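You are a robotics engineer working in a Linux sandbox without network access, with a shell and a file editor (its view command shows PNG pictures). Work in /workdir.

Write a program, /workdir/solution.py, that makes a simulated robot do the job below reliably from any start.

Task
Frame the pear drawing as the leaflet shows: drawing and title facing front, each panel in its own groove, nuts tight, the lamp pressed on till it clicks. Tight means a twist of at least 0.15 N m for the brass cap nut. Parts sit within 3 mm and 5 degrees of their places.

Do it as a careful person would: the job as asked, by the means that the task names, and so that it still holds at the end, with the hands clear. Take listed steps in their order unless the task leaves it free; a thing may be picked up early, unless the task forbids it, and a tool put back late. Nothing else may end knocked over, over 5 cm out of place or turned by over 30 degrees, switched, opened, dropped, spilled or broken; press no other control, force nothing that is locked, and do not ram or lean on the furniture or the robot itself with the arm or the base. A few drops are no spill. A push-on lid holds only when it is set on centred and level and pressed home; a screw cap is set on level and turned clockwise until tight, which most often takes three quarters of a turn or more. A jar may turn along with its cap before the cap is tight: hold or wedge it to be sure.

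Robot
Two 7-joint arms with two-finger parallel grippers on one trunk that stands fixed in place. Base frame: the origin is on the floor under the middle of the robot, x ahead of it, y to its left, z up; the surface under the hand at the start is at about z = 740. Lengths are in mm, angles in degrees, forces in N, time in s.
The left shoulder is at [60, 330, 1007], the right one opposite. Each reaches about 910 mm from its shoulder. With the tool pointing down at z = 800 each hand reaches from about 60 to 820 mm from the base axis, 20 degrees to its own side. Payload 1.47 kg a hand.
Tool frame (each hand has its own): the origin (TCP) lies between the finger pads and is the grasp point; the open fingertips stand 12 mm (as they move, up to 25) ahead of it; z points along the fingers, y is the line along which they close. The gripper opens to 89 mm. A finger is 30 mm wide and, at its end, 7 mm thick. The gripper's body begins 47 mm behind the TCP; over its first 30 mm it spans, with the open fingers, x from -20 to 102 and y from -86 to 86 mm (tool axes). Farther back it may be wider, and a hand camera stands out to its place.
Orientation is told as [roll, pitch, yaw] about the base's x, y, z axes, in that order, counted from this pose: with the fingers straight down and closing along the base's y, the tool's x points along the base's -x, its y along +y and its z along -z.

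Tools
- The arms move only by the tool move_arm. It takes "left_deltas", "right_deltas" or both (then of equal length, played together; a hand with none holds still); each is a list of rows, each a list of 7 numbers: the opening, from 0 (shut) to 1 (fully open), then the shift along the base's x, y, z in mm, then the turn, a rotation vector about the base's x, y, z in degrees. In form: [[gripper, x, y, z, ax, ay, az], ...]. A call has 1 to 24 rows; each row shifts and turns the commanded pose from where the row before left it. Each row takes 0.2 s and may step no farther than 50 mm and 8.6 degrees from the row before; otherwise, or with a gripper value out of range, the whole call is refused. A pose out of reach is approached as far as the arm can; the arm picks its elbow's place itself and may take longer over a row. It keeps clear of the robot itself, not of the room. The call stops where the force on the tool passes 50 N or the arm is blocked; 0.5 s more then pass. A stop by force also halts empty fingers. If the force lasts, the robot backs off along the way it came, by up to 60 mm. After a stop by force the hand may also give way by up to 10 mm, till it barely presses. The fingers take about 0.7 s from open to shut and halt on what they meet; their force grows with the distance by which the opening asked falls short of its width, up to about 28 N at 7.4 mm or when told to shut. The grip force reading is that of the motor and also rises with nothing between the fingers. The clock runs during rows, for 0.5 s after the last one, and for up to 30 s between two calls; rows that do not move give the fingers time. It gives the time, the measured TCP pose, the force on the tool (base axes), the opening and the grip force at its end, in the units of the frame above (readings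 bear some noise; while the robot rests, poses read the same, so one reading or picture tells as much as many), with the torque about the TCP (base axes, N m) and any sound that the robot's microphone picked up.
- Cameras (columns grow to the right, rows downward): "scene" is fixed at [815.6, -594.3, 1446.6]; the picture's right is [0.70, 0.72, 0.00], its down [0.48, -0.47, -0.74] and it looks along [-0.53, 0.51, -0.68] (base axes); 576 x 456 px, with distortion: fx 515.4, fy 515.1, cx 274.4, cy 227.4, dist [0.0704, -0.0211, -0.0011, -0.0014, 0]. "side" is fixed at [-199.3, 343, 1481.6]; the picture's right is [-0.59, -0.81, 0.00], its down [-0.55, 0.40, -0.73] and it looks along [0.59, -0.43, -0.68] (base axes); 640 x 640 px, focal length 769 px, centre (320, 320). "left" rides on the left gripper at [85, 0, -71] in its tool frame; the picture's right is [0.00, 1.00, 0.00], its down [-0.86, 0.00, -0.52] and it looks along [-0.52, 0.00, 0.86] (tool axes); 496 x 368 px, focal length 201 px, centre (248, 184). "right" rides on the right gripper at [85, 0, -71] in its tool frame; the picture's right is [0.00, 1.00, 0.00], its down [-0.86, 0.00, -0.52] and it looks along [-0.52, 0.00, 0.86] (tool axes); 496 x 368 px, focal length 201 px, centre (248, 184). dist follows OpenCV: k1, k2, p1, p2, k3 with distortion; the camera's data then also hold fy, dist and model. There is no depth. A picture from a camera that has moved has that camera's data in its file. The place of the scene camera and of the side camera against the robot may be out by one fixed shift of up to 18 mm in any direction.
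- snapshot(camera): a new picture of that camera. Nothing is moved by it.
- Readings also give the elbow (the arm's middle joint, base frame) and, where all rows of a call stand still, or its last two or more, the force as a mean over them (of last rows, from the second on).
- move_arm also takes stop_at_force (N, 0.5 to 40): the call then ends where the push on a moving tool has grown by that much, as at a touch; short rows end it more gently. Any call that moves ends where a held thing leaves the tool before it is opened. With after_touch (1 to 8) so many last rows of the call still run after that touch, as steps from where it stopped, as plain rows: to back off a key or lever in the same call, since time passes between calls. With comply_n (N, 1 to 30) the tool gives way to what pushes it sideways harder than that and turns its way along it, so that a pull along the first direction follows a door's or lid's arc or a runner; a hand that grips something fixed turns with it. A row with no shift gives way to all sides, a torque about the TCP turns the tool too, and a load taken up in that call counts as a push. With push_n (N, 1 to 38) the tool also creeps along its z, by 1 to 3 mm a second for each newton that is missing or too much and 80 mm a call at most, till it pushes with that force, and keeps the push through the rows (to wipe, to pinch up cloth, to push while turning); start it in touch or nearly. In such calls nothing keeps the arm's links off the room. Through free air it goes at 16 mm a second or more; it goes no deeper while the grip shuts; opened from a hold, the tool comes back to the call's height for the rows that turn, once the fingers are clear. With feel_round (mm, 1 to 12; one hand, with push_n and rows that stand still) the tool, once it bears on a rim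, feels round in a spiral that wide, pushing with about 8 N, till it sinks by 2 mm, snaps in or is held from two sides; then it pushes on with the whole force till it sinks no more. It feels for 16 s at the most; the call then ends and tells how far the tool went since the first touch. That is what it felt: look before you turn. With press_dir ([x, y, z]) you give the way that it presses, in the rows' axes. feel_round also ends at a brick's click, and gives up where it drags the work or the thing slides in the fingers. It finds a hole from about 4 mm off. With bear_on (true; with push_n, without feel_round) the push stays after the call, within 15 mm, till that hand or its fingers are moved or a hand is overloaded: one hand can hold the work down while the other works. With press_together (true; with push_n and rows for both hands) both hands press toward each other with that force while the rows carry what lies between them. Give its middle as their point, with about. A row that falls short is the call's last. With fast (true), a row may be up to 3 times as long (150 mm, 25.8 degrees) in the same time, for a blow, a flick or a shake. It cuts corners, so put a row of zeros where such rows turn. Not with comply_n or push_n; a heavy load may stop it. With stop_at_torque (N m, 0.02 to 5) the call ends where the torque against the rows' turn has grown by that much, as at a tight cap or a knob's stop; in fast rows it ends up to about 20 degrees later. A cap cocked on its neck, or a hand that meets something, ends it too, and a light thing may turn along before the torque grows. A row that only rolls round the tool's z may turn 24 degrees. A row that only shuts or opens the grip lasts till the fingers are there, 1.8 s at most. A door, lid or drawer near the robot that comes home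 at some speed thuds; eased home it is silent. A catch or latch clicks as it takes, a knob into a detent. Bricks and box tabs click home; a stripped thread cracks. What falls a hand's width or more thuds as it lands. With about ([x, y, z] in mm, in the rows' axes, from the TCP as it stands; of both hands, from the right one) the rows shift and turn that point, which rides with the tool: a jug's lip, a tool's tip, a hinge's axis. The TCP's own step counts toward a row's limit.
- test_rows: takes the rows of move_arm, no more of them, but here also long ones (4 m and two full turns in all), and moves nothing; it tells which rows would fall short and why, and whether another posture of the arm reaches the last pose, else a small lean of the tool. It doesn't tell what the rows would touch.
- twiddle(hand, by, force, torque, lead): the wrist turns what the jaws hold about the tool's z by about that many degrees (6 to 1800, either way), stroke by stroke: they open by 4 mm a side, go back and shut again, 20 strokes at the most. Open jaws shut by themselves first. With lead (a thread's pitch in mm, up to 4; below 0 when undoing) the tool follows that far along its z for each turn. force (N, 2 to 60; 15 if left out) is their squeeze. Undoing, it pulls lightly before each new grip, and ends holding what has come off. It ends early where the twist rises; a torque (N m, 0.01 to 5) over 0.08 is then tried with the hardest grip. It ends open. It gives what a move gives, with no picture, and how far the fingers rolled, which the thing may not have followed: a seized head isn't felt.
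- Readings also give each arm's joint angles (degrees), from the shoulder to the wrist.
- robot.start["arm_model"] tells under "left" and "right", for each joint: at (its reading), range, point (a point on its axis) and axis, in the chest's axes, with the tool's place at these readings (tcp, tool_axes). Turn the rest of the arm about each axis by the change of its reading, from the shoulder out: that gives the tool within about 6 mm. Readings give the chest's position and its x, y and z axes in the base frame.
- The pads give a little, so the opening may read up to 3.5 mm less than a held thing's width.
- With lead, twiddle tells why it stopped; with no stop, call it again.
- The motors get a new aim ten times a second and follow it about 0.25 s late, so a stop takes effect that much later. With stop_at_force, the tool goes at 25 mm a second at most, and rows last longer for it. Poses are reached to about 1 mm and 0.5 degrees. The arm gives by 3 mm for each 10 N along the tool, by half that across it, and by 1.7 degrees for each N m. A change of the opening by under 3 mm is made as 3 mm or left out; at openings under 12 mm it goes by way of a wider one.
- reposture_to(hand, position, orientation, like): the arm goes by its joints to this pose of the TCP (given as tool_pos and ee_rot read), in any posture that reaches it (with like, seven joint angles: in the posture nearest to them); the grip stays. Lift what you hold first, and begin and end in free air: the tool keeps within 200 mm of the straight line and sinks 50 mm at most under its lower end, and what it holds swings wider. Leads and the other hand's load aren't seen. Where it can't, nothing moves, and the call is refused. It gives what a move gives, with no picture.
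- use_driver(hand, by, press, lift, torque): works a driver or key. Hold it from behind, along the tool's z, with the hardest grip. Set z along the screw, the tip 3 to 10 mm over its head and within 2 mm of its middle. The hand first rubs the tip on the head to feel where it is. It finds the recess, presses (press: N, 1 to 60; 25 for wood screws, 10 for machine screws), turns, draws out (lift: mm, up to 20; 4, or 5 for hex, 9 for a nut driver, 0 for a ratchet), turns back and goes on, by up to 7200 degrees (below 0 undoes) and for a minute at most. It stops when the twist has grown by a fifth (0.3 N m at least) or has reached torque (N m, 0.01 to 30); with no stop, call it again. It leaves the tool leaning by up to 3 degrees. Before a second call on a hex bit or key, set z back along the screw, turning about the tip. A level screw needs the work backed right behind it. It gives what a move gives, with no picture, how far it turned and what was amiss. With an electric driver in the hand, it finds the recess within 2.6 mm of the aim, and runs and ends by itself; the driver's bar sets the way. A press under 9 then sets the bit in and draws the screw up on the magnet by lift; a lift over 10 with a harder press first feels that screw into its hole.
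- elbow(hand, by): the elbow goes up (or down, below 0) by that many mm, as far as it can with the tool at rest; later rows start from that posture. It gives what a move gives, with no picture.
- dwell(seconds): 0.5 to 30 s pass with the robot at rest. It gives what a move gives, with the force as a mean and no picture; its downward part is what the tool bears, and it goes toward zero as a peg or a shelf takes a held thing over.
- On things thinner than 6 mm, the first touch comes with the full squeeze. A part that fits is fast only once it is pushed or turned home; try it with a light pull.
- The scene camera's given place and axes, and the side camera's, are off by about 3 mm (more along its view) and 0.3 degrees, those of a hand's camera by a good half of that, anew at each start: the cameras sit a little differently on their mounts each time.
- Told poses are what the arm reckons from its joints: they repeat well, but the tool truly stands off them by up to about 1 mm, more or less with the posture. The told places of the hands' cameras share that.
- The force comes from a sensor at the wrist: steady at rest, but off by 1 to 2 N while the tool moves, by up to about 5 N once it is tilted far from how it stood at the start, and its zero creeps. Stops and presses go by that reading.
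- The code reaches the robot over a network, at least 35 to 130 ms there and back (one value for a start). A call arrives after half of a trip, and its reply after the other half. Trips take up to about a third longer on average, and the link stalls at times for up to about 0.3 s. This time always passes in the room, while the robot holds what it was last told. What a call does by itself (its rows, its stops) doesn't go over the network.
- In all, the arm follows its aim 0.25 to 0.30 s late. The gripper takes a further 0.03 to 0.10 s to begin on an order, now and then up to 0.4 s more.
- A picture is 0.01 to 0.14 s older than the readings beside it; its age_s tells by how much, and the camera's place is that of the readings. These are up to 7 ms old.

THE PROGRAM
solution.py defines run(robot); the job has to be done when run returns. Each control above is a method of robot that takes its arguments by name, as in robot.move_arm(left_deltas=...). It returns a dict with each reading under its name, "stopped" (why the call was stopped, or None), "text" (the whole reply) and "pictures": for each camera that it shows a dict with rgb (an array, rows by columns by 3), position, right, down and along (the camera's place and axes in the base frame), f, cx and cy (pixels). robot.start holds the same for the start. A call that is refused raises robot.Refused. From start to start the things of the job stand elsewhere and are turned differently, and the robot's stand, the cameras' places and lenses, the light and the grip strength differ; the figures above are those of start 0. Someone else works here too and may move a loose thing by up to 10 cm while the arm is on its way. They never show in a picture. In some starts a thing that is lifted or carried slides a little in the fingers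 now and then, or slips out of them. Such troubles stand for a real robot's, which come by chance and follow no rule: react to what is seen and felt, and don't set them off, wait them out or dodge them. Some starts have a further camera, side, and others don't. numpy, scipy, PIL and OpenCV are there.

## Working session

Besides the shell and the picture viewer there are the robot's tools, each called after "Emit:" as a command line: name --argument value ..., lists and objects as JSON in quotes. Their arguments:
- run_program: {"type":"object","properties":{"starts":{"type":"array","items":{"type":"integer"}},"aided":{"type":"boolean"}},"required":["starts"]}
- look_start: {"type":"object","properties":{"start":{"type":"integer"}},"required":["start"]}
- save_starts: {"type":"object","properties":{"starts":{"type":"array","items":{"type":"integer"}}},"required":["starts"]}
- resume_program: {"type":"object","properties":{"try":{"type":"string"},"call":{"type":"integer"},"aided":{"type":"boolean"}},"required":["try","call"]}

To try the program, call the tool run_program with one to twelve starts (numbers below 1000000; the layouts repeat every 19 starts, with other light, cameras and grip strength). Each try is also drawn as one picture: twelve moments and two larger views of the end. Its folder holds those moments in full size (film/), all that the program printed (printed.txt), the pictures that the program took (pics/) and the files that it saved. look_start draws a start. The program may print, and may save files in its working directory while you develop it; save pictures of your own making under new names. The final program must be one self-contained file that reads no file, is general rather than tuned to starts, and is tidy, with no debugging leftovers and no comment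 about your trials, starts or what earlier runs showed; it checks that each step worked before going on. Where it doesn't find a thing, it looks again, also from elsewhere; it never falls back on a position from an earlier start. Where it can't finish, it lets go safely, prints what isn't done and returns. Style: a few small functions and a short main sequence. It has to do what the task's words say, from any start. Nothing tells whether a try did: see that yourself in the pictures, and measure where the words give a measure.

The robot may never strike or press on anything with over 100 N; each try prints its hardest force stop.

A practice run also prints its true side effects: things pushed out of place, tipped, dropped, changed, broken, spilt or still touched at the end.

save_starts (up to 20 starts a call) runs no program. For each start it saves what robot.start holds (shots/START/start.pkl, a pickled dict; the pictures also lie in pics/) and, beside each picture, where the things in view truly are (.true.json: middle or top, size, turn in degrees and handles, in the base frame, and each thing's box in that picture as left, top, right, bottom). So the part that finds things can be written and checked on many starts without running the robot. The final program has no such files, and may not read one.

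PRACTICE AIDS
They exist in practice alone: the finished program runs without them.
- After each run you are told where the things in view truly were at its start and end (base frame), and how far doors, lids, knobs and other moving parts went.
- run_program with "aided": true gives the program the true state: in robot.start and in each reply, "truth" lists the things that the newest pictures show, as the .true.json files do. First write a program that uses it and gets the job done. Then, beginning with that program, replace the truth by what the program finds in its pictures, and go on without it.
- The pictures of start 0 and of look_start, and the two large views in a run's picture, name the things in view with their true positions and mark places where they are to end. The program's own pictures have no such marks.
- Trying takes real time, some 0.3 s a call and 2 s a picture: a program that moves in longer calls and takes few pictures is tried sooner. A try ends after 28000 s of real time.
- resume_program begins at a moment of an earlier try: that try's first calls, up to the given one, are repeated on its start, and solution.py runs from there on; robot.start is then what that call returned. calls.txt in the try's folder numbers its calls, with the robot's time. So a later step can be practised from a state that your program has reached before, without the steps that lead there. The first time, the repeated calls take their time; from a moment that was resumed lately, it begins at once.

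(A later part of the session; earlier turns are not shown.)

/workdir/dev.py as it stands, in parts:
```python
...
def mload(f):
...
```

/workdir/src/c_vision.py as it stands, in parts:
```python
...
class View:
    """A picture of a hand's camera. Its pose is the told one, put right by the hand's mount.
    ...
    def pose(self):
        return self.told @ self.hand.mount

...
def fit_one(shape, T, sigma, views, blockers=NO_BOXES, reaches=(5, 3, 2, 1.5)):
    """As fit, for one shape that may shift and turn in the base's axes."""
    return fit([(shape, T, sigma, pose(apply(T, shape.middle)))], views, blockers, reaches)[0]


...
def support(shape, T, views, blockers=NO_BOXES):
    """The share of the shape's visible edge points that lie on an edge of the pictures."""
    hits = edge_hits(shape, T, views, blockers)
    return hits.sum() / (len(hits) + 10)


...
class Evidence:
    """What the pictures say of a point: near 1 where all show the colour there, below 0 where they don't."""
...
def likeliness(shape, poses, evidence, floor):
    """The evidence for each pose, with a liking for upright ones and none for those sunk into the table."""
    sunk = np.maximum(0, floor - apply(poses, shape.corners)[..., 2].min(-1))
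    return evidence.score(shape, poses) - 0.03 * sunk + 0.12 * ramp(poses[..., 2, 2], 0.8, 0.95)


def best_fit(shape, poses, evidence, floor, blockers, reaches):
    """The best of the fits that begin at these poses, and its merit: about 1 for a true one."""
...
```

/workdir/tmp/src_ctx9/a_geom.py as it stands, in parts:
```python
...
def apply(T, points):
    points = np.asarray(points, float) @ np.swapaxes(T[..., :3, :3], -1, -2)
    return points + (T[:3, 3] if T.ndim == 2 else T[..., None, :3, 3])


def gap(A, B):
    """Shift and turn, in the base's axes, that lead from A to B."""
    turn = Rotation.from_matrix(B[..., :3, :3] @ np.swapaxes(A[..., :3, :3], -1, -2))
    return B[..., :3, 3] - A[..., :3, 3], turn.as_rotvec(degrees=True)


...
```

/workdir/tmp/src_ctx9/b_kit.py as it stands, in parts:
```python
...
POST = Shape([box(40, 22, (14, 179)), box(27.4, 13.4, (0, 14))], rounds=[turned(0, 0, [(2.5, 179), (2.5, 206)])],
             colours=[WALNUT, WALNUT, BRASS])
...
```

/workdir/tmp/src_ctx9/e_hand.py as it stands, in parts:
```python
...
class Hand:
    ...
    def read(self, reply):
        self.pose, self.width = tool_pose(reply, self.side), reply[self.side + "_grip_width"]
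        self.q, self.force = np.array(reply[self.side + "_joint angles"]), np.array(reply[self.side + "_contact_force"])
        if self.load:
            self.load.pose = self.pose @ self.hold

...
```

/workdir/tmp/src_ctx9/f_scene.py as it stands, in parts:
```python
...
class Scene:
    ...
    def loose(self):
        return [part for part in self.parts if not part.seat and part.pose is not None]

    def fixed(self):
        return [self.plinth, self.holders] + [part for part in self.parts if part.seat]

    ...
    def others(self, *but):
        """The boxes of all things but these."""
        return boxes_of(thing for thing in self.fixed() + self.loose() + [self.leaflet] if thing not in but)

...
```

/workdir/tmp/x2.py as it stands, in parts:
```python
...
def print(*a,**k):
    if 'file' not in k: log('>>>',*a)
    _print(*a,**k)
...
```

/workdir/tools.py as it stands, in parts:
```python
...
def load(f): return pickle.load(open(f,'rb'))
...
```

```bash
cd /workdir && ls runs/031_start41/resurvey*; cat > tmp/a6.py <<'E'
exec(open('/workdir/dev.py').read())
r='runs/031_start41'
for n,sv in ((55,'survey'),(86,'resurvey2'),(114,'resurvey3')):
    m=mload(f'{r}/m{n}.pk');p=m['part'];sc=m['scene'];b=sc.others(p);V=m['views'];T0=p.pose
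    W=[View(q,m['hands'][k],rb) for q,k,rb in load(f'{r}/{sv}.pk')];ev=Evidence(W,[t for t in sc.fixed()+sc.loose()+[sc.leaflet] if t is not p])
    print(n,'y axis',T0[:3,1],'z',T0[:3,2],'mid',p.middle,'survey support',round(support(POST,T0,W,b),2),'like',likeliness(POST,T0,ev,740).round(2))
    for roll in range(-40,41,10):
        T=fit_one(POST,T0@pose(turn=roll*Z),[2,2,2,3,3,3],V,b)
        mer,U=best_fit(POST,[T],ev,740,b,(4,2,1.5))
        print('  ',roll,np.r_[gap(T0,T)[1]@T0[:3,:3],apply(T,POST.middle)-p.middle].round(1),round(support(POST,T,V,b),2),'| survey',(gap(T0,U)[1]@T0[:3,:3]).round(0),round(mer,2),round(support(POST,U,W,b),2))
E
python tmp/a6.py
```

```text
runs/031_start41/resurvey2.pk
runs/031_start41/resurvey3.pk
runs/031_start41/resurvey4.pk
runs/031_start41/resurvey5.pk
runs/031_start41/resurvey6.pk
runs/031_start41/resurvey7.pk
55 y axis [0.39 0.02 0.92] z [-0.03  1.   -0.  ] mid [ 414.68 -101.68  772.62] survey support 0.62 like 0.68
   -40 [ -1.   -0.1 -43.9  -0.9  -0.3   0.9] 0.5 | survey [ -1.  -0. -48.] 0.97 0.64
   -30 [  2.5   0.4 -22.8  -0.4   2.    1.6] 0.56 | survey [ -2.   0. -22.] 1.07 0.71
   -20 [  1.7   0.3 -22.2  -0.4   1.3   1.9] 0.56 | survey [ -2.   0. -22.] 1.06 0.7
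   -10 [  0.6  -0.1 -10.6   0.7  -0.2  -0.2] 0.42 | survey [-0. -0. -2.] 0.97 0.63
   0 [ 0.8 -0.1 -0.8  0.2  0.6 -0.8] 0.41 | survey [0. 0. 0.] 0.96 0.62
   10 [ 0.7 -0.3  8.6 -1.2  1.3 -2.1] 0.34 | survey [-0.  0.  2.] 0.96 0.63
   20 [-1.   0.4 24.2 -1.7 -0.8 -1.2] 0.48 | survey [-1.  0. 16.] 0.89 0.56
   30 [-0.8  0.5 36.4 -1.  -0.8 -1.3] 0.46 | survey [ 0. -0. 39.] 0.89 0.57
   40 [-1.1  0.7 40.8 -0.4 -1.6 -1. ] 0.46 | survey [-1.  2. 40.] 0.81 0.5
86 y axis [0.42 0.01 0.91] z [-0.03  1.    0.  ] mid [ 416.55 -101.87  773.7 ] survey support 0.62 like 0.62
   -40 [ -0.6  -0.1 -45.3  -0.1  -0.1   0.6] 0.53 | survey [ -0.  -0. -48.] 0.92 0.62
   -30 [  0.6   0.1 -24.    0.2   0.1   1.1] 0.57 | survey [ -1.   0. -23.] 0.98 0.67
   -20 [ -1.1  -0.1 -23.1   1.    0.4   4. ] 0.74 | survey [ -1.   0. -25.] 0.99 0.68
   -10 [  2.   -0.1 -18.2   0.8   1.3   1.5] 0.43 | survey [ -1.   0. -23.] 0.98 0.67
   0 [ 0.1 -0.   0.9  0.5 -0.2 -1.7] 0.35 | survey [ 0. -0.  0.] 0.93 0.62
   10 [ 0.8 -0.2  8.9 -0.5  0.1 -2.3] 0.34 | survey [0. 0. 0.] 0.93 0.62
   20 [ 1.6 -0.6 23.8  0.1  0.2  2.2] 0.5 | survey [-1.  0. 27.] 0.92 0.65
   30 [-1.3  0.5 29.3  1.1 -0.5  5.1] 0.69 | survey [-1.  0. 28.] 0.92 0.64
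   40 [-2.2  1.1 38.4  1.1 -0.5  2.7] 0.54 | survey [-1.  2. 38.] 0.82 0.55
114 y axis [0.45 0.01 0.89] z [-0.04  1.    0.01] mid [ 418.88 -101.98  772.97] survey support 0.58 like 0.66
   -40 [ -0.5  -0.3 -47.3  -0.4  -0.3   0.6] 0.55 | survey [ -0.  -0. -51.] 0.92 0.59
   -30 [  0.5  -0.  -26.2  -0.2   0.2   1.6] 0.56 | survey [ -1.   0. -27.] 1.06 0.73
   -20 [  1.8   0.2 -24.7  -0.1   0.9   2.9] 0.6 | survey [ -1.   0. -27.] 1.06 0.73
   -10 [-1.8 -0.2 -6.6  2.2 -0.5  0.8] 0.52 | survey [-0. -0. -7.] 0.86 0.52
   0 [-1.4 -0.1  0.1  0.6 -0.2 -0.3] 0.41 | survey [-0.  0. -0.] 0.91 0.58
   10 [-1.4  0.  13.6 -1.6  0.2 -2.8] 0.49 | survey [ 0. -1.  5.] 0.9 0.57
   20 [-1.2  0.1 23.4 -1.2 -0.1 -0.6] 0.51 | survey [-1.  0. 22.] 0.87 0.57
   30 [-1.4  0.3 35.7 -0.4 -0.6 -0.1] 0.49 | survey [-1.  0. 35.] 0.96 0.67
   40 [-1.1  0.3 39.9  0.2 -0.6  0.3] 0.48 | survey [-0.  0. 38.] 0.85 0.56
```

```bash
cd /workdir && wc -l src/*.py && cat src/a_geom.py src/b_kit.py
```

```text
  221 src/a_geom.py
   91 src/b_kit.py
  319 src/c_vision.py
   98 src/d_arm.py
  211 src/e_hand.py
  192 src/f_scene.py
  187 src/g_plan.py
  275 src/h_work.py
 1594 total
"""Frames the pear drawing: plinth, rail, posts, four panels, top rail, nuts, lamp arm, lamp, title.

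Each part is found in the hand cameras' pictures by its known shape, gripped where the hand is free
both at its start and at its place, measured again in the fingers, and then felt into its seat.
Lengths are in mm, angles in degrees; poses are 4 x 4 matrices in the base frame.
"""
import copy
import functools
import itertools
from dataclasses import dataclass

import cv2
import numpy as np
from scipy.spatial.transform import Rotation


class Trouble(Exception):
    """A step did not go as it should."""


class NoWay(Trouble):
    """A hand has no free way to where it should go."""


# ---------------------------------------------------------------- poses

X, Y, Z = np.eye(3)
inv = np.linalg.inv
RANDOM = np.random.default_rng(0)


def pose(p=(0, 0, 0), turn=(0, 0, 0)):
    """The pose at p, turned by a rotation vector or matrix."""
    T = np.eye(4)
    turn = np.asarray(turn, float)
    T[:3, :3] = turn if turn.ndim == 2 else cv2.Rodrigues(np.radians(turn))[0]
    T[:3, 3] = p
    return T


def aimed(p, z, y):
    """The pose at p with this z axis, and its y axis as near to y as it can be."""
    z = unit(np.asarray(z, float))
    x = unit(np.cross(y, z))
    return pose(p, np.c_[x, np.cross(z, x), z])


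def raised(T, by):
    return pose(by * Z) @ T


def apply(T, points):
    points = np.asarray(points, float) @ np.swapaxes(T[..., :3, :3], -1, -2)
    return points + (T[:3, 3] if T.ndim == 2 else T[..., None, :3, 3])


def gap(A, B):
    """Shift and turn, in the base's axes, that lead from A to B."""
    turn = Rotation.from_matrix(B[..., :3, :3] @ np.swapaxes(A[..., :3, :3], -1, -2))
    return B[..., :3, 3] - A[..., :3, 3], turn.as_rotvec(degrees=True)


def norm(v):
    return np.linalg.norm(v, axis=-1)


def unit(v):
    return v / (norm(v)[..., None] + 1e-9)


def angle(a, b):
    return np.degrees(np.arccos(np.clip((unit(a) * unit(b)).sum(-1), -1, 1)))


# ---------------------------------------------------------------- boxes, as matrices that map the cube [-1, 1]^3

CUBE = np.array(list(itertools.product((-1, 1), repeat=3)), float)
SIDE_PAIRS = np.array(list(itertools.combinations(range(6), 2))).T
NO_BOXES = np.zeros((0, 4, 4))


def span(middle, width):
    return middle - width / 2, middle + width / 2


def box(x, y, z):
    """Each argument is a span, or a width about zero."""
    lo, hi = np.array([span(0, a) if np.isscalar(a) else a for a in (x, y, z)], float).T
    return pose((lo + hi) / 2, np.diag(np.abs(hi - lo) / 2))


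def grown(boxes, by):
    boxes = np.array(boxes)
    boxes[..., :3, :3] *= 1 + by / np.linalg.norm(boxes[..., :3, :3], axis=-2, keepdims=True)
    return boxes


def bounds(boxes, margin):
    spread = np.abs(boxes[..., :3, :3]).sum(-1) + margin
    return boxes[..., :3, 3] - spread, boxes[..., :3, 3] + spread


def separation(sets, boxes, reach=40.0):
    """For each set of boxes (n x m), its distance from the other boxes: below 0 inside, at most reach."""
    (low, high), (begin, end) = bounds(sets, reach), bounds(boxes, 0)
    near = np.flatnonzero(((begin < high.max((0, 1), initial=-1e9)) & (end > low.min((0, 1), initial=1e9))).all(-1))
    n, m, k = np.nonzero(np.all([(begin[near, j] < high[..., j, None]) & (end[near, j] > low[..., j, None]) for j in range(3)], 0))
    a, b = sets[n, m, :3], boxes[near[k], :3]
    sides = np.concatenate([a[..., :3], b[..., :3]], 2)
    axes = unit(np.cross(sides[..., SIDE_PAIRS[0]], sides[..., SIDE_PAIRS[1]], axis=1).transpose(0, 2, 1) + 1e-3)
    gaps = np.abs(axes @ (a - b)[..., 3:])[..., 0] - np.abs(axes @ sides).sum(2)
    least = np.full(len(sets), reach)
    np.minimum.at(least, n, gaps.max(1, initial=-1e9))
    return least


def in_boxes(points, boxes):
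    """The points in the coordinates of each box (boxes x 3 x points)."""
    return (inv(boxes) @ np.c_[points, np.ones(len(points))].T)[:, :3]


def within(points, boxes):
    return (np.abs(in_boxes(points, boxes)) < 1).all(1).any(0)


def first_hit(eye, points, boxes):
    """The share of the way from eye to each point at which a box is met (inf where none is)."""
    local = in_boxes(np.vstack([points, eye]), boxes).astype(np.float32)
    start, ray = local[..., -1:], local[..., :-1] - local[..., -1:]
    ray[ray == 0] = 1e-9
    middle, half = -start / ray, np.abs(1 / ray)
    enter, leave = (middle - half).max(1), (middle + half).min(1)
    return np.where((enter < leave) & (leave > 0), enter, np.inf).min(0, initial=np.inf)


def hidden(points, eye, boxes):
    return first_hit(eye, points, boxes) < 1


def box_edges(b):
    pairs = [(p, q) for p, q in itertools.combinations(CUBE, 2) if np.count_nonzero(p - q) == 1]
    return list(apply(b, pairs))


def rim(x, y, z):
    """The four edges of a level rectangle."""
    return [edge for edge in box_edges(box(x, y, (z - 1, z))) if edge[:, 2].min() > z - 0.5]


def circle(x, y, z, radius, sides=16):
    a = np.linspace(0, 2 * np.pi, sides, endpoint=False)
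    return np.c_[x + radius * np.cos(a), y + radius * np.sin(a), np.full(sides, z)]


def loop(points):
    return list(np.stack([points, np.roll(points, 1, 0)], 1))


def turned(x, y, profile):
    """Points on an upright turned body; the profile lists (radius, z)."""
    return np.vstack([circle(x, y, z, radius, 24) for radius, z in profile])


def dotted(lines, spacing):
    """Points spaced along the lines, and the lines' directions there."""
    lines = np.reshape(lines, (-1, 2, 3))
    along = lines[:, 1] - lines[:, 0]
    counts = np.maximum(1, norm(along) // spacing).astype(int)
    k = np.repeat(np.arange(len(lines)), counts)
    share = (np.arange(len(k)) - np.repeat(np.cumsum(counts) - counts, counts) + 1) / (counts[k] + 1)
    return lines[k, 0] + share[:, None] * along[k], unit(along[k])


class Shape:
    """Boxes, further lines drawn on them, and round bodies; a colour for each box and body."""

    def __init__(self, boxes, lines=(), rounds=(), colours=0, spacing=3.0, clear=False):
        self.rounds, self.spacing, self.clear = rounds, spacing, clear
        self.blocks = np.reshape(boxes, (-1, 4, 4))
        self.boxes = np.array(list(boxes) + [box(*zip(r.min(0), r.max(0))) for r in rounds])
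        self.corners = np.vstack([apply(b, CUBE) for b in self.boxes])
        self.middle = self.boxes[0, :3, 3]
        self.dots = dotted([edge for b in boxes for edge in box_edges(b)] + list(lines), spacing)
        self.colours = np.broadcast_to(colours, len(self.boxes))
        self.size = np.ptp(self.corners, axis=0)
        cores = [b @ np.diag([*np.maximum(0.3, 1 - 3 / norm(b[:3, :3].T)), 1]) for b in self.boxes]
        spots = [dotted(box_edges(b) if k == 0 else apply(b, [CUBE[:4], CUBE[:3:-1]]).swapaxes(0, 1), self.size.max() / 9)[0]
                 for k, b in enumerate(cores)]
        spots[0] = np.vstack([spots[0], apply(cores[0], CUBE)])
        self.beyond = apply(grown(self.boxes[0], 6), np.vstack([CUBE, dotted(box_edges(pose()), 0.6)[0]]))
        self.spots, self.spot_colours = np.vstack(spots), np.repeat(self.colours, [len(s) for s in spots])

    def outline(self, eye):
        """Points on the edges that show from eye, and the edges' directions."""
        lines = []
        for points in self.rounds:
            seen = apply(inv(aimed(eye, points.mean(0) - eye, (0.3, 0.5, 0.7))), points)
            hull = cv2.convexHull((1000 * seen[:, :2] / seen[:, 2:]).astype(np.float32), returnPoints=False)
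            lines += loop(points[hull[:, 0]])
        points, along = map(np.vstack, zip(self.dots, dotted(lines, self.spacing)))
        seen = ~hidden(points, eye, grown(self.blocks, -0.15))
        return points[seen], along[seen]


class Thing:
    """A shape with a name, a pose (None while it isn't known) and the seat that it has been put in."""

    def __init__(self, name, shape, at=None):
        self.name, self.shape, self.pose, self.seat = name, shape, at, None

    @property
    def boxes(self):
        return self.pose @ self.shape.boxes

    @property
    def middle(self):
        return apply(self.pose, self.shape.middle)


def boxes_of(things):
    return np.vstack([NO_BOXES] + [thing.boxes for thing in things if thing.pose is not None])


# ---------------------------------------------------------------- the kit's shapes

WALNUT, BRASS, PAPER, BLUE, BROWN, GREEN = range(6)

# The plinth's frame (middle of its underside, x toward the back) is the frame of the whole board.
DOWELS = [turned(5, y, [(4, 22), (4, 31)]) for y in (-60, 60)]
PLINTH = Shape([box(90, 270, (0, 22))], rim(span(5, 28), span(106, 14), 22) + rim(span(5, 28), span(-106, 14), 22)
               + rim(span(-31, 4), 61, 22), DOWELS, [WALNUT, BRASS, BRASS])
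MAT = Shape([box((-185, 115), 800, (-6, 0))], spacing=6)
TABLE = box((-500, 700), 1800, (-100, -6))
WALLS = np.array([box(3000, (-800, -685), (0, 1500)), box((585, 700), 3000, (0, 1500)), box((100, 700), (700, 1200), (0, 250))])
RACK_SLOTS = (70, 25, -20, -65)
HOLDERS = Shape([box((-76, 81), span(285, 140), (0, 30)), box(span(-140, 20), span(290, 80), (0, 12)),
                 box(span(65, 49), span(-245, 116), (0, 19)), box(span(75, 28), span(-355, 28), (0, 30))])
LEAFLET = Shape([pose((-96, 0, 4), (0, 30, 0)) @ box((0, 2), 420, (0, 296)), box(194, 420, (0, 3))],
                colours=PAPER, spacing=8)

SHORT_RAIL = Shape([box(40, 189, (0, 16))], loop(circle(0, 60, 16, 4.3, 8)) + loop(circle(0, -60, 16, 4.3, 8)))
LONG_RAIL = Shape([box(40, 248, (0, 16)), box(18, 18, (16, 42))],
                  loop(circle(0, 106, 16, 3.2, 8)) + loop(circle(0, -106, 16, 3.2, 8)), colours=[WALNUT, BRASS])
# A post stands on its tenon, with its grooves toward +y.
GROOVES = (11.25, 3.75, -3.75, -11.25)
POST = Shape([box(40, 22, (14, 179)), box(27.4, 13.4, (0, 14))], rounds=[turned(0, 0, [(2.5, 179), (2.5, 206)])],
             colours=[WALNUT, WALNUT, BRASS])
PANEL, PANE = [Shape([box(3, 200, (0, 148))], clear=clear) for clear in (False, True)]
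DOME = [(11.8, 12), (8, 17), (3, 19.8)]
NUT = Shape([], rounds=[turned(0, 0, [(10, 0), (11.8, 11)] + DOME), turned(0, 0, DOME)], colours=BRASS, spacing=1.5)
LAMP_ARM = Shape([box((-45, 6), 12, (37, 49)), box(8, 8, (0, 37)), box(span(-39, 6), 6, (49, 57))], colours=BRASS, spacing=1.5)
LAMP = Shape([box(22, 110, (0, 16))], colours=BRASS, spacing=2)
TITLE = Shape([box(3, 60, (0, 26))], colours=BRASS, spacing=1.5)

PANELS = ("backing board", "pear drawing", "window mount", "clear pane")
PARTS = [("short rail", SHORT_RAIL), ("post", POST), ("post", POST), ("long rail", LONG_RAIL), ("nut", NUT), ("nut", NUT),
         ("lamp arm", LAMP_ARM), ("lamp", LAMP), ("title", TITLE)] + list(zip(PANELS, (PANEL, PANEL, PANEL, PANE)))
HOMES = {"lamp arm": pose((75, -355, 3)), "title": pose((-140, 290, 4))}


@dataclass(eq=False)
class Seat:
    """Where a part goes, in the plinth's frame."""
    name: str
    at: tuple
    depth: float  # how far the part goes in from where it would first meet a rim
    on: str  # what it goes into
    turns: tuple = (0,)  # the turns about z at which it fits
    gap: float = 0  # how far above the seat the fingers let go
    top: tuple = (0, 0, 0)  # where it is pressed, in its own frame
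    hover: float = 25  # how far over the rim it is brought
    push: float = 10  # how hard it may meet a rim without turning in the fingers (N)
    felt: bool = False  # whether its slot is so narrow that the hand has to feel round for it

    def poses(self, plinth):
        return [plinth @ pose(self.at, turn * Z) for turn in self.turns]


# In the leaflet's order.
SEATS = [Seat("short rail", (5, 0, 22), 10, "plinth", (0, 180), top=(0, 0, 16)),
         *[Seat("post", (5, y, 8), 16, "plinth", (turn,), top=(0, 0, 206)) for y, turn in ((-106.4, 0), (106.4, 180))],
         *[Seat(name, (5 + x, 0, 38), 149, "post", gap=20, top=(0, 0, 148), hover=36, push=5) for name, x in zip(PANELS, GROOVES)],
         Seat("long rail", (5, 0, 187), 27, "post", (0, 180), top=(0, 0, 42)),
         *[Seat("nut", (5, y, 203), 11, "post", tuple(range(0, 360, 30)), gap=6, push=4) for y in (-106, 106)],
         Seat("lamp arm", (5, 0, 203), 26, "long rail", top=(0, 0, 49)),
         Seat("lamp", (-34, 0, 252), 8, "lamp arm", (0, 180), gap=5, top=(0, 0, 16)),
         Seat("title", (-31, 0, 15), 7, "plinth", push=4, felt=True)]


# ---------------------------------------------------------------- the hand's shape (tool frame)

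FULL_OPENING = 88.7
CAMERA = aimed((85, 0, -71), (-0.515, 0, 0.857), (-0.857, 0, -0.515))
CAMERA_BOXES = np.array([box((68, 110), 36, (-112, -62)), box((36, 72), 18, (-140, -96))])


def fingertip(width):
    """How far the fingertips stand ahead of the TCP."""
    return np.sqrt(55 ** 2 - (width / 2 - 9) ** 2) - 30


def gripper_boxes(width):
    w, tip = width / 2, fingertip(width)
    finger = [box(30, (w, w + 7), (tip - 38, tip)), box(18, (w + 7, w + 12), (tip - 38, tip - 7)),
              box(34, (w + 2, w + 23), (tip - 54, tip - 36)), box(30, (w + 5, w + 34), (tip - 68, tip - 52)),
              box(24, (w + 10, w / 2 + 64), (-92, tip - 66))]
    body = [box(54, 104, (-90, -47)), box(76, 104, (-150, -90)), box((-58, -30), 34, (-130, -88))]
    return np.concatenate([finger, np.diag([1, -1, 1, 1]) @ finger, body])


def hand_boxes(width):
    return np.concatenate([gripper_boxes(width), CAMERA_BOXES])
```

```bash
cd /workdir && cat src/h_work.py
```

```text
# ---------------------------------------------------------------- measuring a part at its seat

GRIP_PLAY = np.array((3, 0.7, 3, 0.1, 3, 0.1))  # how far a part may be off in the fingers (tool axes)


def foot_doubt(hand, views):
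    """How unsure such pictures leave the place of the held part's foot."""
    part, stiffness = hand.load, np.diag(GRIP_PLAY ** -2)
    for view in views:
        points, _, normals = view.edges(part.shape, part.pose, hand.scene.others(part))
        rows = twist_rows(points, view.pull(points, normals), hand.pose)
        stiffness = stiffness + 30 * rows.T @ rows / (len(rows) + 20)
    foot = apply(part.pose, np.array([-Y, Y]) * part.shape.size[1] / 2)
    moves = twist_rows(foot.repeat(3, 0), np.tile(np.diag([1, 1, 0.5]), (2, 1)), hand.pose)
    return np.sqrt(np.trace(moves @ np.linalg.solve(stiffness, moves.T)) / 2)


def watch(hand, path):
    """Brings the other hand's camera to where it best sees the held part, clear of this hand's path; gives its picture."""
    own, target = hand.snap(), hand.load.pose[:3, 3] + (0.15 * hand.load.shape.size[2] - 15) * Z
    eyes = [apply(pose(target, turn * Z) @ pose(turn=up * Y), -far * X)
            for turn in range(0, 360, 20) for up, far in ((20, 220), (35, 200), (35, 270), (55, 230), (45, 340), (70, 290))]
    costs = []
    for eye in eyes:
        view = copy.copy(own)
        view.told, view.robot_boxes = aimed(eye, target - eye, -Z), hand.body()
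        costs.append(600 * foot_doubt(hand, [own, view]))
    return look([hand.other], target, eyes, costs, hand.swept(path))


def measure(plan, views, sigma, frame, guesses):
    """Finds the part, and what it goes into, from some guesses of which the first is likeliest; gives its pose and its seat's."""
    part, shape, scene = plan.part, plan.part.shape, plan.hand.scene
    bases = [thing for thing in scene.fixed() if thing.name in ("plinth", plan.seat.on) and thing is not part]
    blockers = scene.others(part)

    def merit(T):
        moved = norm(apply(T, shape.corners) - apply(guesses[0], shape.corners)).mean()
        return support(shape, T, views, blockers) - 0.07 * ramp(moved, 1, 5) - 0.003 * moved

    fits = [fit([(shape, T, np.where(sigma > 1, sigma, 0.01), frame)], views, blockers, (5, 3, 2), 0.5)[0] for T in guesses]
    jobs = [(shape, max([guesses[0], *fits], key=merit), np.minimum(sigma, 1.5), frame)]
    jobs += [(base.shape, base.pose, (0.4, 0.4, 0.4, 0.1, 0.1, 3 if base.shape is LAMP_ARM else 0.1), base.pose) for base in bases]
    T, *found = fit(jobs, views, scene.others(part, *bases), (3, 2, 1.5, 1.5), 0.8)
    hits = edge_hits(PLINTH, found[0], views, grown(np.vstack([scene.others(part, scene.plinth), T @ shape.boxes]), -0.3))
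    if plan.seat in SEATS and len(hits) > 150 and hits.mean() < 0.2:
        raise Trouble("the plinth is no longer where it was")
    goals = [F @ inv(base.pose) @ plan.goal for F, base in zip(found, bases) if base.name == plan.seat.on] or [plan.goal]
    return T, pose(np.mean(goals, 0)[:3, 3], goals[0][:3, :3])


def measure_held(plan, cameras):
    """Finds how the part lies in the fingers now; gives the pose of its seat.

    It can only have slid along the pads, or be wedged aslant between them, which holds them apart.
    A nut or the title hardly shows between the fingers, and is taken to lie as it was gripped."""
    hand, shape, views = plan.hand, plan.part.shape, [camera.snap() for camera in cameras]
    shift, turn = gap(pose(), hand.hold @ plan.tool)
    length = plan.tool[shape.size.argmax(), :3]
    slips = [pose()] + [pose(by * way) for by in (-10, -5, 5, 10) for way in (X, Z)]
    slips += [pose(by * length) for by in (-25, -20, -15, 15, 20, 25)]
    slips += [pose(turn=by * Y) for by in (-16, -10, -6, -3, 3, 6, 10, 16)]
    slips, sigma = [pose(shift * (X + Z), turn * Y) @ slip for slip in slips] + [pose()], GRIP_PLAY
    if shape in (NUT, TITLE):
        slips, sigma = [pose()], GRIP_PLAY / 1000
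    elif hand.width > plan.width + 0.5 and plan.width > 20:
        slips += [slips[0] @ pose(turn=by * length) for by in (-10, -5, 5, 10)]
        sigma = np.maximum(sigma, (0, 0, 0, 2, 0, 2))
    plan.part.pose, goal = measure(plan, views, sigma, hand.pose, hand.pose @ slips @ inv(plan.tool))
    hand.hold = inv(hand.pose) @ plan.part.pose
    return goal


def measure_free(plan, cameras):
    """Finds the part after the fingers have let it go; gives the pose of its seat."""
    views, guesses = [camera.snap() for camera in cameras], [raised(plan.goal, height) for height in (0, 3, 6, 10, 15, 20)]
    sigma = np.array((1, 1, 2, 1, 1, 1))
    if plan.seat is REST:
        guesses, sigma = guesses[:1], np.array((2, 2, 1e-3, 1e-3, 1e-3, 2))
    plan.part.pose, goal = measure(plan, views, sigma, pose(plan.goal[:3, 3]), guesses)
    return goal


def standing(part, goal):
    """How high the part stands over its seat, and how far it is astray otherwise."""
    ends = part.shape.middle + np.diag(part.shape.size)[part.shape.size.argmax()] * [[-0.5], [0.5]]
    off = apply(part.pose, ends) - apply(goal, ends)
    return off[:, 2].mean(), norm(off - off[:, 2].mean() * Z).max()


# ---------------------------------------------------------------- picking, seating, pressing, tightening

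def sight(hand, part, least):
    """The part's exact pose, if it still lies where it did; at least this share of its edges must show."""
    views, blockers = [hand.snap()], hand.scene.others(part)
    T = fit_one(part.shape, part.pose, [1.2, 1.2, 0.5] + [0.01 if part.shape is NUT else 0.7] * 3, views, blockers)
    if part.name not in PANELS and (support(part.shape, T, views, blockers) < least or shifted(part.shape, T, views, blockers)):
        raise Trouble(f"the {part.name} is no longer where it was")
    return part.pose if part.shape is TITLE else T  # so thin a plate is known better than one picture tells


def pick(plan):
    """Takes the part up from where it lies."""
    hand, part = plan.hand, plan.part
    grasp = part.pose @ plan.tool
    hand.grip(plan.width + PLAY)
    hand.travel(grasp @ pose(-APPROACH * Z), plan.postures[0], [grasp, raised(grasp, lift_for(part))])
    part.pose = sight(hand, part, 0.3)
    grasp = part.pose @ plan.tool
    hand.move([grasp @ pose(-25 * Z)], step=15)
    if hand.move([grasp], step=5, stop_at_force=8)["stopped"]:
        raise Trouble(f"the fingers met something on their way to the {part.name}")
    hand.grip(0)
    if not max(1, plan.width - 4.5) < hand.width < plan.width + 2:
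        raise Trouble(f"the fingers missed the {part.name}")
    sight(hand, part, 0)
    hand.load, hand.hold, hand.span = part, inv(plan.tool), plan.width
    lifted = raised(hand.pose, lift_for(part))
    if hand.move([raised(hand.pose, 30)], step=5, stop_at_force=20)["stopped"]:
        raise Trouble(f"the {part.name} doesn't come free")
    hand.move([lifted])


def lifted_clear(part, level):
    """The part's pose, raised till none of it is below the level."""
    return raised(part.pose, max(0, level - apply(part.pose, part.shape.corners)[:, 2].min()))


def line_up(plan, cameras):
    """Holds the part square and close over its rim, where large errors are put right higher up; gives the pose of its seat."""
    hand, part, seat = plan.hand, plan.part, plan.seat
    for _ in range(6):
        goal = measure_held(plan, cameras)
        over, high = raised(goal, seat.depth + 6), raised(goal, seat.depth + seat.hover)
        shift, turn = gap(part.pose, over)
        if norm(shift) < 3.5 and norm(turn) < 0.7:
            break
        far = norm(shift[:2]) > 3 or norm(turn) > 2
        cramped = hand.room([high, over] @ inv(hand.hold)).min() < 0
        if far and (cramped or seat in SEATS and norm(gap(pose(), hand.hold @ plan.tool)[1]) > 25):
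            raise Trouble(f"the {part.name} has slid too far in the fingers")
        level = apply(high, part.shape.corners)[:, 2].min()
        hand.carry([lifted_clear(part, level), high] if far else [over], step=5, stop_at_force=8)
    return goal


def dip(plan, aim, height):
    """Shifts the held part over the aim and lowers it slowly to that height, or till it meets something."""
    hand, foot = plan.hand, plan.part.pose[:3, 3]
    heights = np.linspace(plan.seat.depth + 3, height, 12)
    hand.move([pose(aim + h * Z - foot) @ hand.pose for h in heights], step=4, stop_at_force=plan.seat.push)


def insert(plan, cameras):
    """Brings the held part down into its seat; where it meets a rim, it is lifted, lined up anew and tried a little aside."""
    hand, part, seat = plan.hand, plan.part, plan.seat
    entry = max(seat.depth - 10, seat.gap - 3)
    if part.name in PANELS:
        hand.carry([raised(plan.goal, seat.depth + seat.hover)], step=5, stop_at_force=8)
    for attempt in range(14):
        aside = pose(turn=137.5 * attempt * Z)[:3, 0] * 0.6 * np.sqrt(max(0, attempt - 1))
        dip(plan, line_up(plan, cameras)[:3, 3] + aside, entry)
        goal = measure_held(plan, cameras)
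        for search in ({}, {"feel_round": 4}) if seat.felt else ():
            if standing(part, goal)[0] > seat.depth / 2:
                hand.push_down(**search)
        height, astray = standing(part, goal)
        if seat is REST or height < (max(entry, seat.gap) + seat.depth) / 2 and (seat.felt or astray < 3.5):
            if entry > seat.gap - 3:
                hand.move([pose(aside / 2) @ raised(goal, seat.gap - 3) @ inv(hand.hold)], step=4, stop_at_force=10)
            return goal
        hand.carry([lifted_clear(part, goal[2, 3] + seat.depth + 6)], step=10)
    raise Trouble(f"the {part.name} doesn't go into its seat")


def press(hands, plan, goal, height):
    """Presses the part home from that height with shut fingertips, no harder than it needs."""
    part, top = plan.part, apply(goal, plan.seat.top)
    tools = np.array([pose(top, turn * Z) @ pose(turn=(0, 180 + lean, 0)) @ pose((15 * np.sign(lean), 0, -fingertip(0)))
                      for turn in range(0, 360, 30) for lean in (0, -15, 15, -30, 30, -45, 45)])
    options = []
    for hand in hands:
        q, free = hand.postures(np.stack([raised(tools, height + 15), raised(tools, 8)], 1), hand_boxes(0), hand.obstacles(part))
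        cost = norm(q - hand.q) + 10 * angle(tools[:, :3, 2], -Z) + 5 * (ROOM - free)
        options += [(cost[k], hand, tools[k], q[k]) for k in np.flatnonzero(free > 5)]
    if not options:
        raise Trouble(f"no hand can press the {part.name}")
    _, hand, tool, q = min(options, key=lambda option: option[0])
    hand.grip(0)
    hand.travel(raised(tool, height + 15), q, [tool])
    for force in (6, 14, 22, 30, 38):
        touched = hand.move([raised(tool, -6 - force / 2)], step=2, stop_at_force=force)["stopped"]
        height = hand.pose[2, 3] - tool[2, 3]
        home = hand.scene.clicked if part.shape is LAMP else touched and height < 1.5
        hand.move([raised(tool, max(0, height) + (40 if home or force == 38 else 8))])
        if home:
            return
    raise Trouble(f"the {part.name} doesn't go home")


def tighten(hand):
    """Screws the nut in the fingers down till it is tight."""
    hand.other.park()
    hand.load, rolled = None, 0
    for _ in range(5):
        reply = hand.call("twiddle", hand=hand.side, by=1800, torque=0.25, lead=1)
        rolled += reply["fingers rolled"]
        if reply["stopped"]:
            break
    return "torque" in str(reply["stopped"]) and rolled > 1400


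def place(hands, plan):
    """Brings the held part to its seat or rest, lets go, and sees to it that it is home."""
    hand, part, seat = plan.hand, plan.part, plan.seat
    over, down = [raised(plan.goal, height) @ inv(hand.hold) for height in (seat.depth + seat.hover, seat.gap)]
    away = down @ pose(-APPROACH * Z)
    hand.travel(pose(14 * (part.name in PANELS) * (hand.arm.outward * Y + Z)) @ over, plan.postures[-1], [down, away])
    hand.other.backdrop = watch(hand, [over, (over + down) / 2, down, away])
    cameras, hand.scene.clicked = hands if hand.other.backdrop else [hand], False
    goal = insert(plan, cameras)
    height = standing(part, goal)[0]
    tight = part.shape is NUT and seat in SEATS and tighten(hand)
    hand.load = None
    hand.grip(plan.width + PLAY)
    hand.move([hand.pose @ pose(-APPROACH * Z)], step=12)
    if seat not in SEATS:
        measure_free(plan, cameras)
        return
    if part.shape is NUT:
        if not tight:
            raise Trouble("the nut doesn't get tight")
    elif seat.felt:
        if max(standing(part, measure_free(plan, cameras))) > 5:
            raise Trouble(f"the {part.name} isn't in its slot")
    elif seat.gap or height > 1.5 or max(standing(part, measure_free(plan, cameras))) > 1.8:
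        press(hands, plan, goal, max(height, standing(part, goal)[0]))
    part.pose, part.seat = plan.goal, seat


def clear_out(hands):
    """Takes the hands out from among the things; what they hold is put down."""
    for hand in hands:
        if not hand.load and not hand.opening and hand.width > 1:
            hand.grip(hand.width + PLAY)
        if hand.scene.known:
            hand.back_off()
        if hand.load:
            plan = rest_plan(hands, hand.load, hand)
            if not plan:
                raise Trouble(f"there is no place to put the {hand.load.name} down")
            place(hands, plan)


def run(robot):
    scene = Scene()
    hands = [Hand(robot, side, scene) for side in ("left", "right")]
    hands[0].other, hands[1].other = hands[1], hands[0]
    for tries_left in range(11, -1, -1):
        try:
            clear_out(hands)
            if tries_left > 1 and scene.empty():
                survey(hands)
            while tries_left > 1 and scene.empty():
                plan = next_plan(hands, scene.empty()[0].name)
                pick(plan)
                place(hands, plan)
            for hand in hands:
                hand.park()
            break
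        except (Trouble, robot.Refused) as trouble:
            print(f"Trouble: {trouble}")
    print("Not done: " + ", ".join(seat.name for seat in scene.empty()) if scene.empty() else "The drawing is framed.")
```

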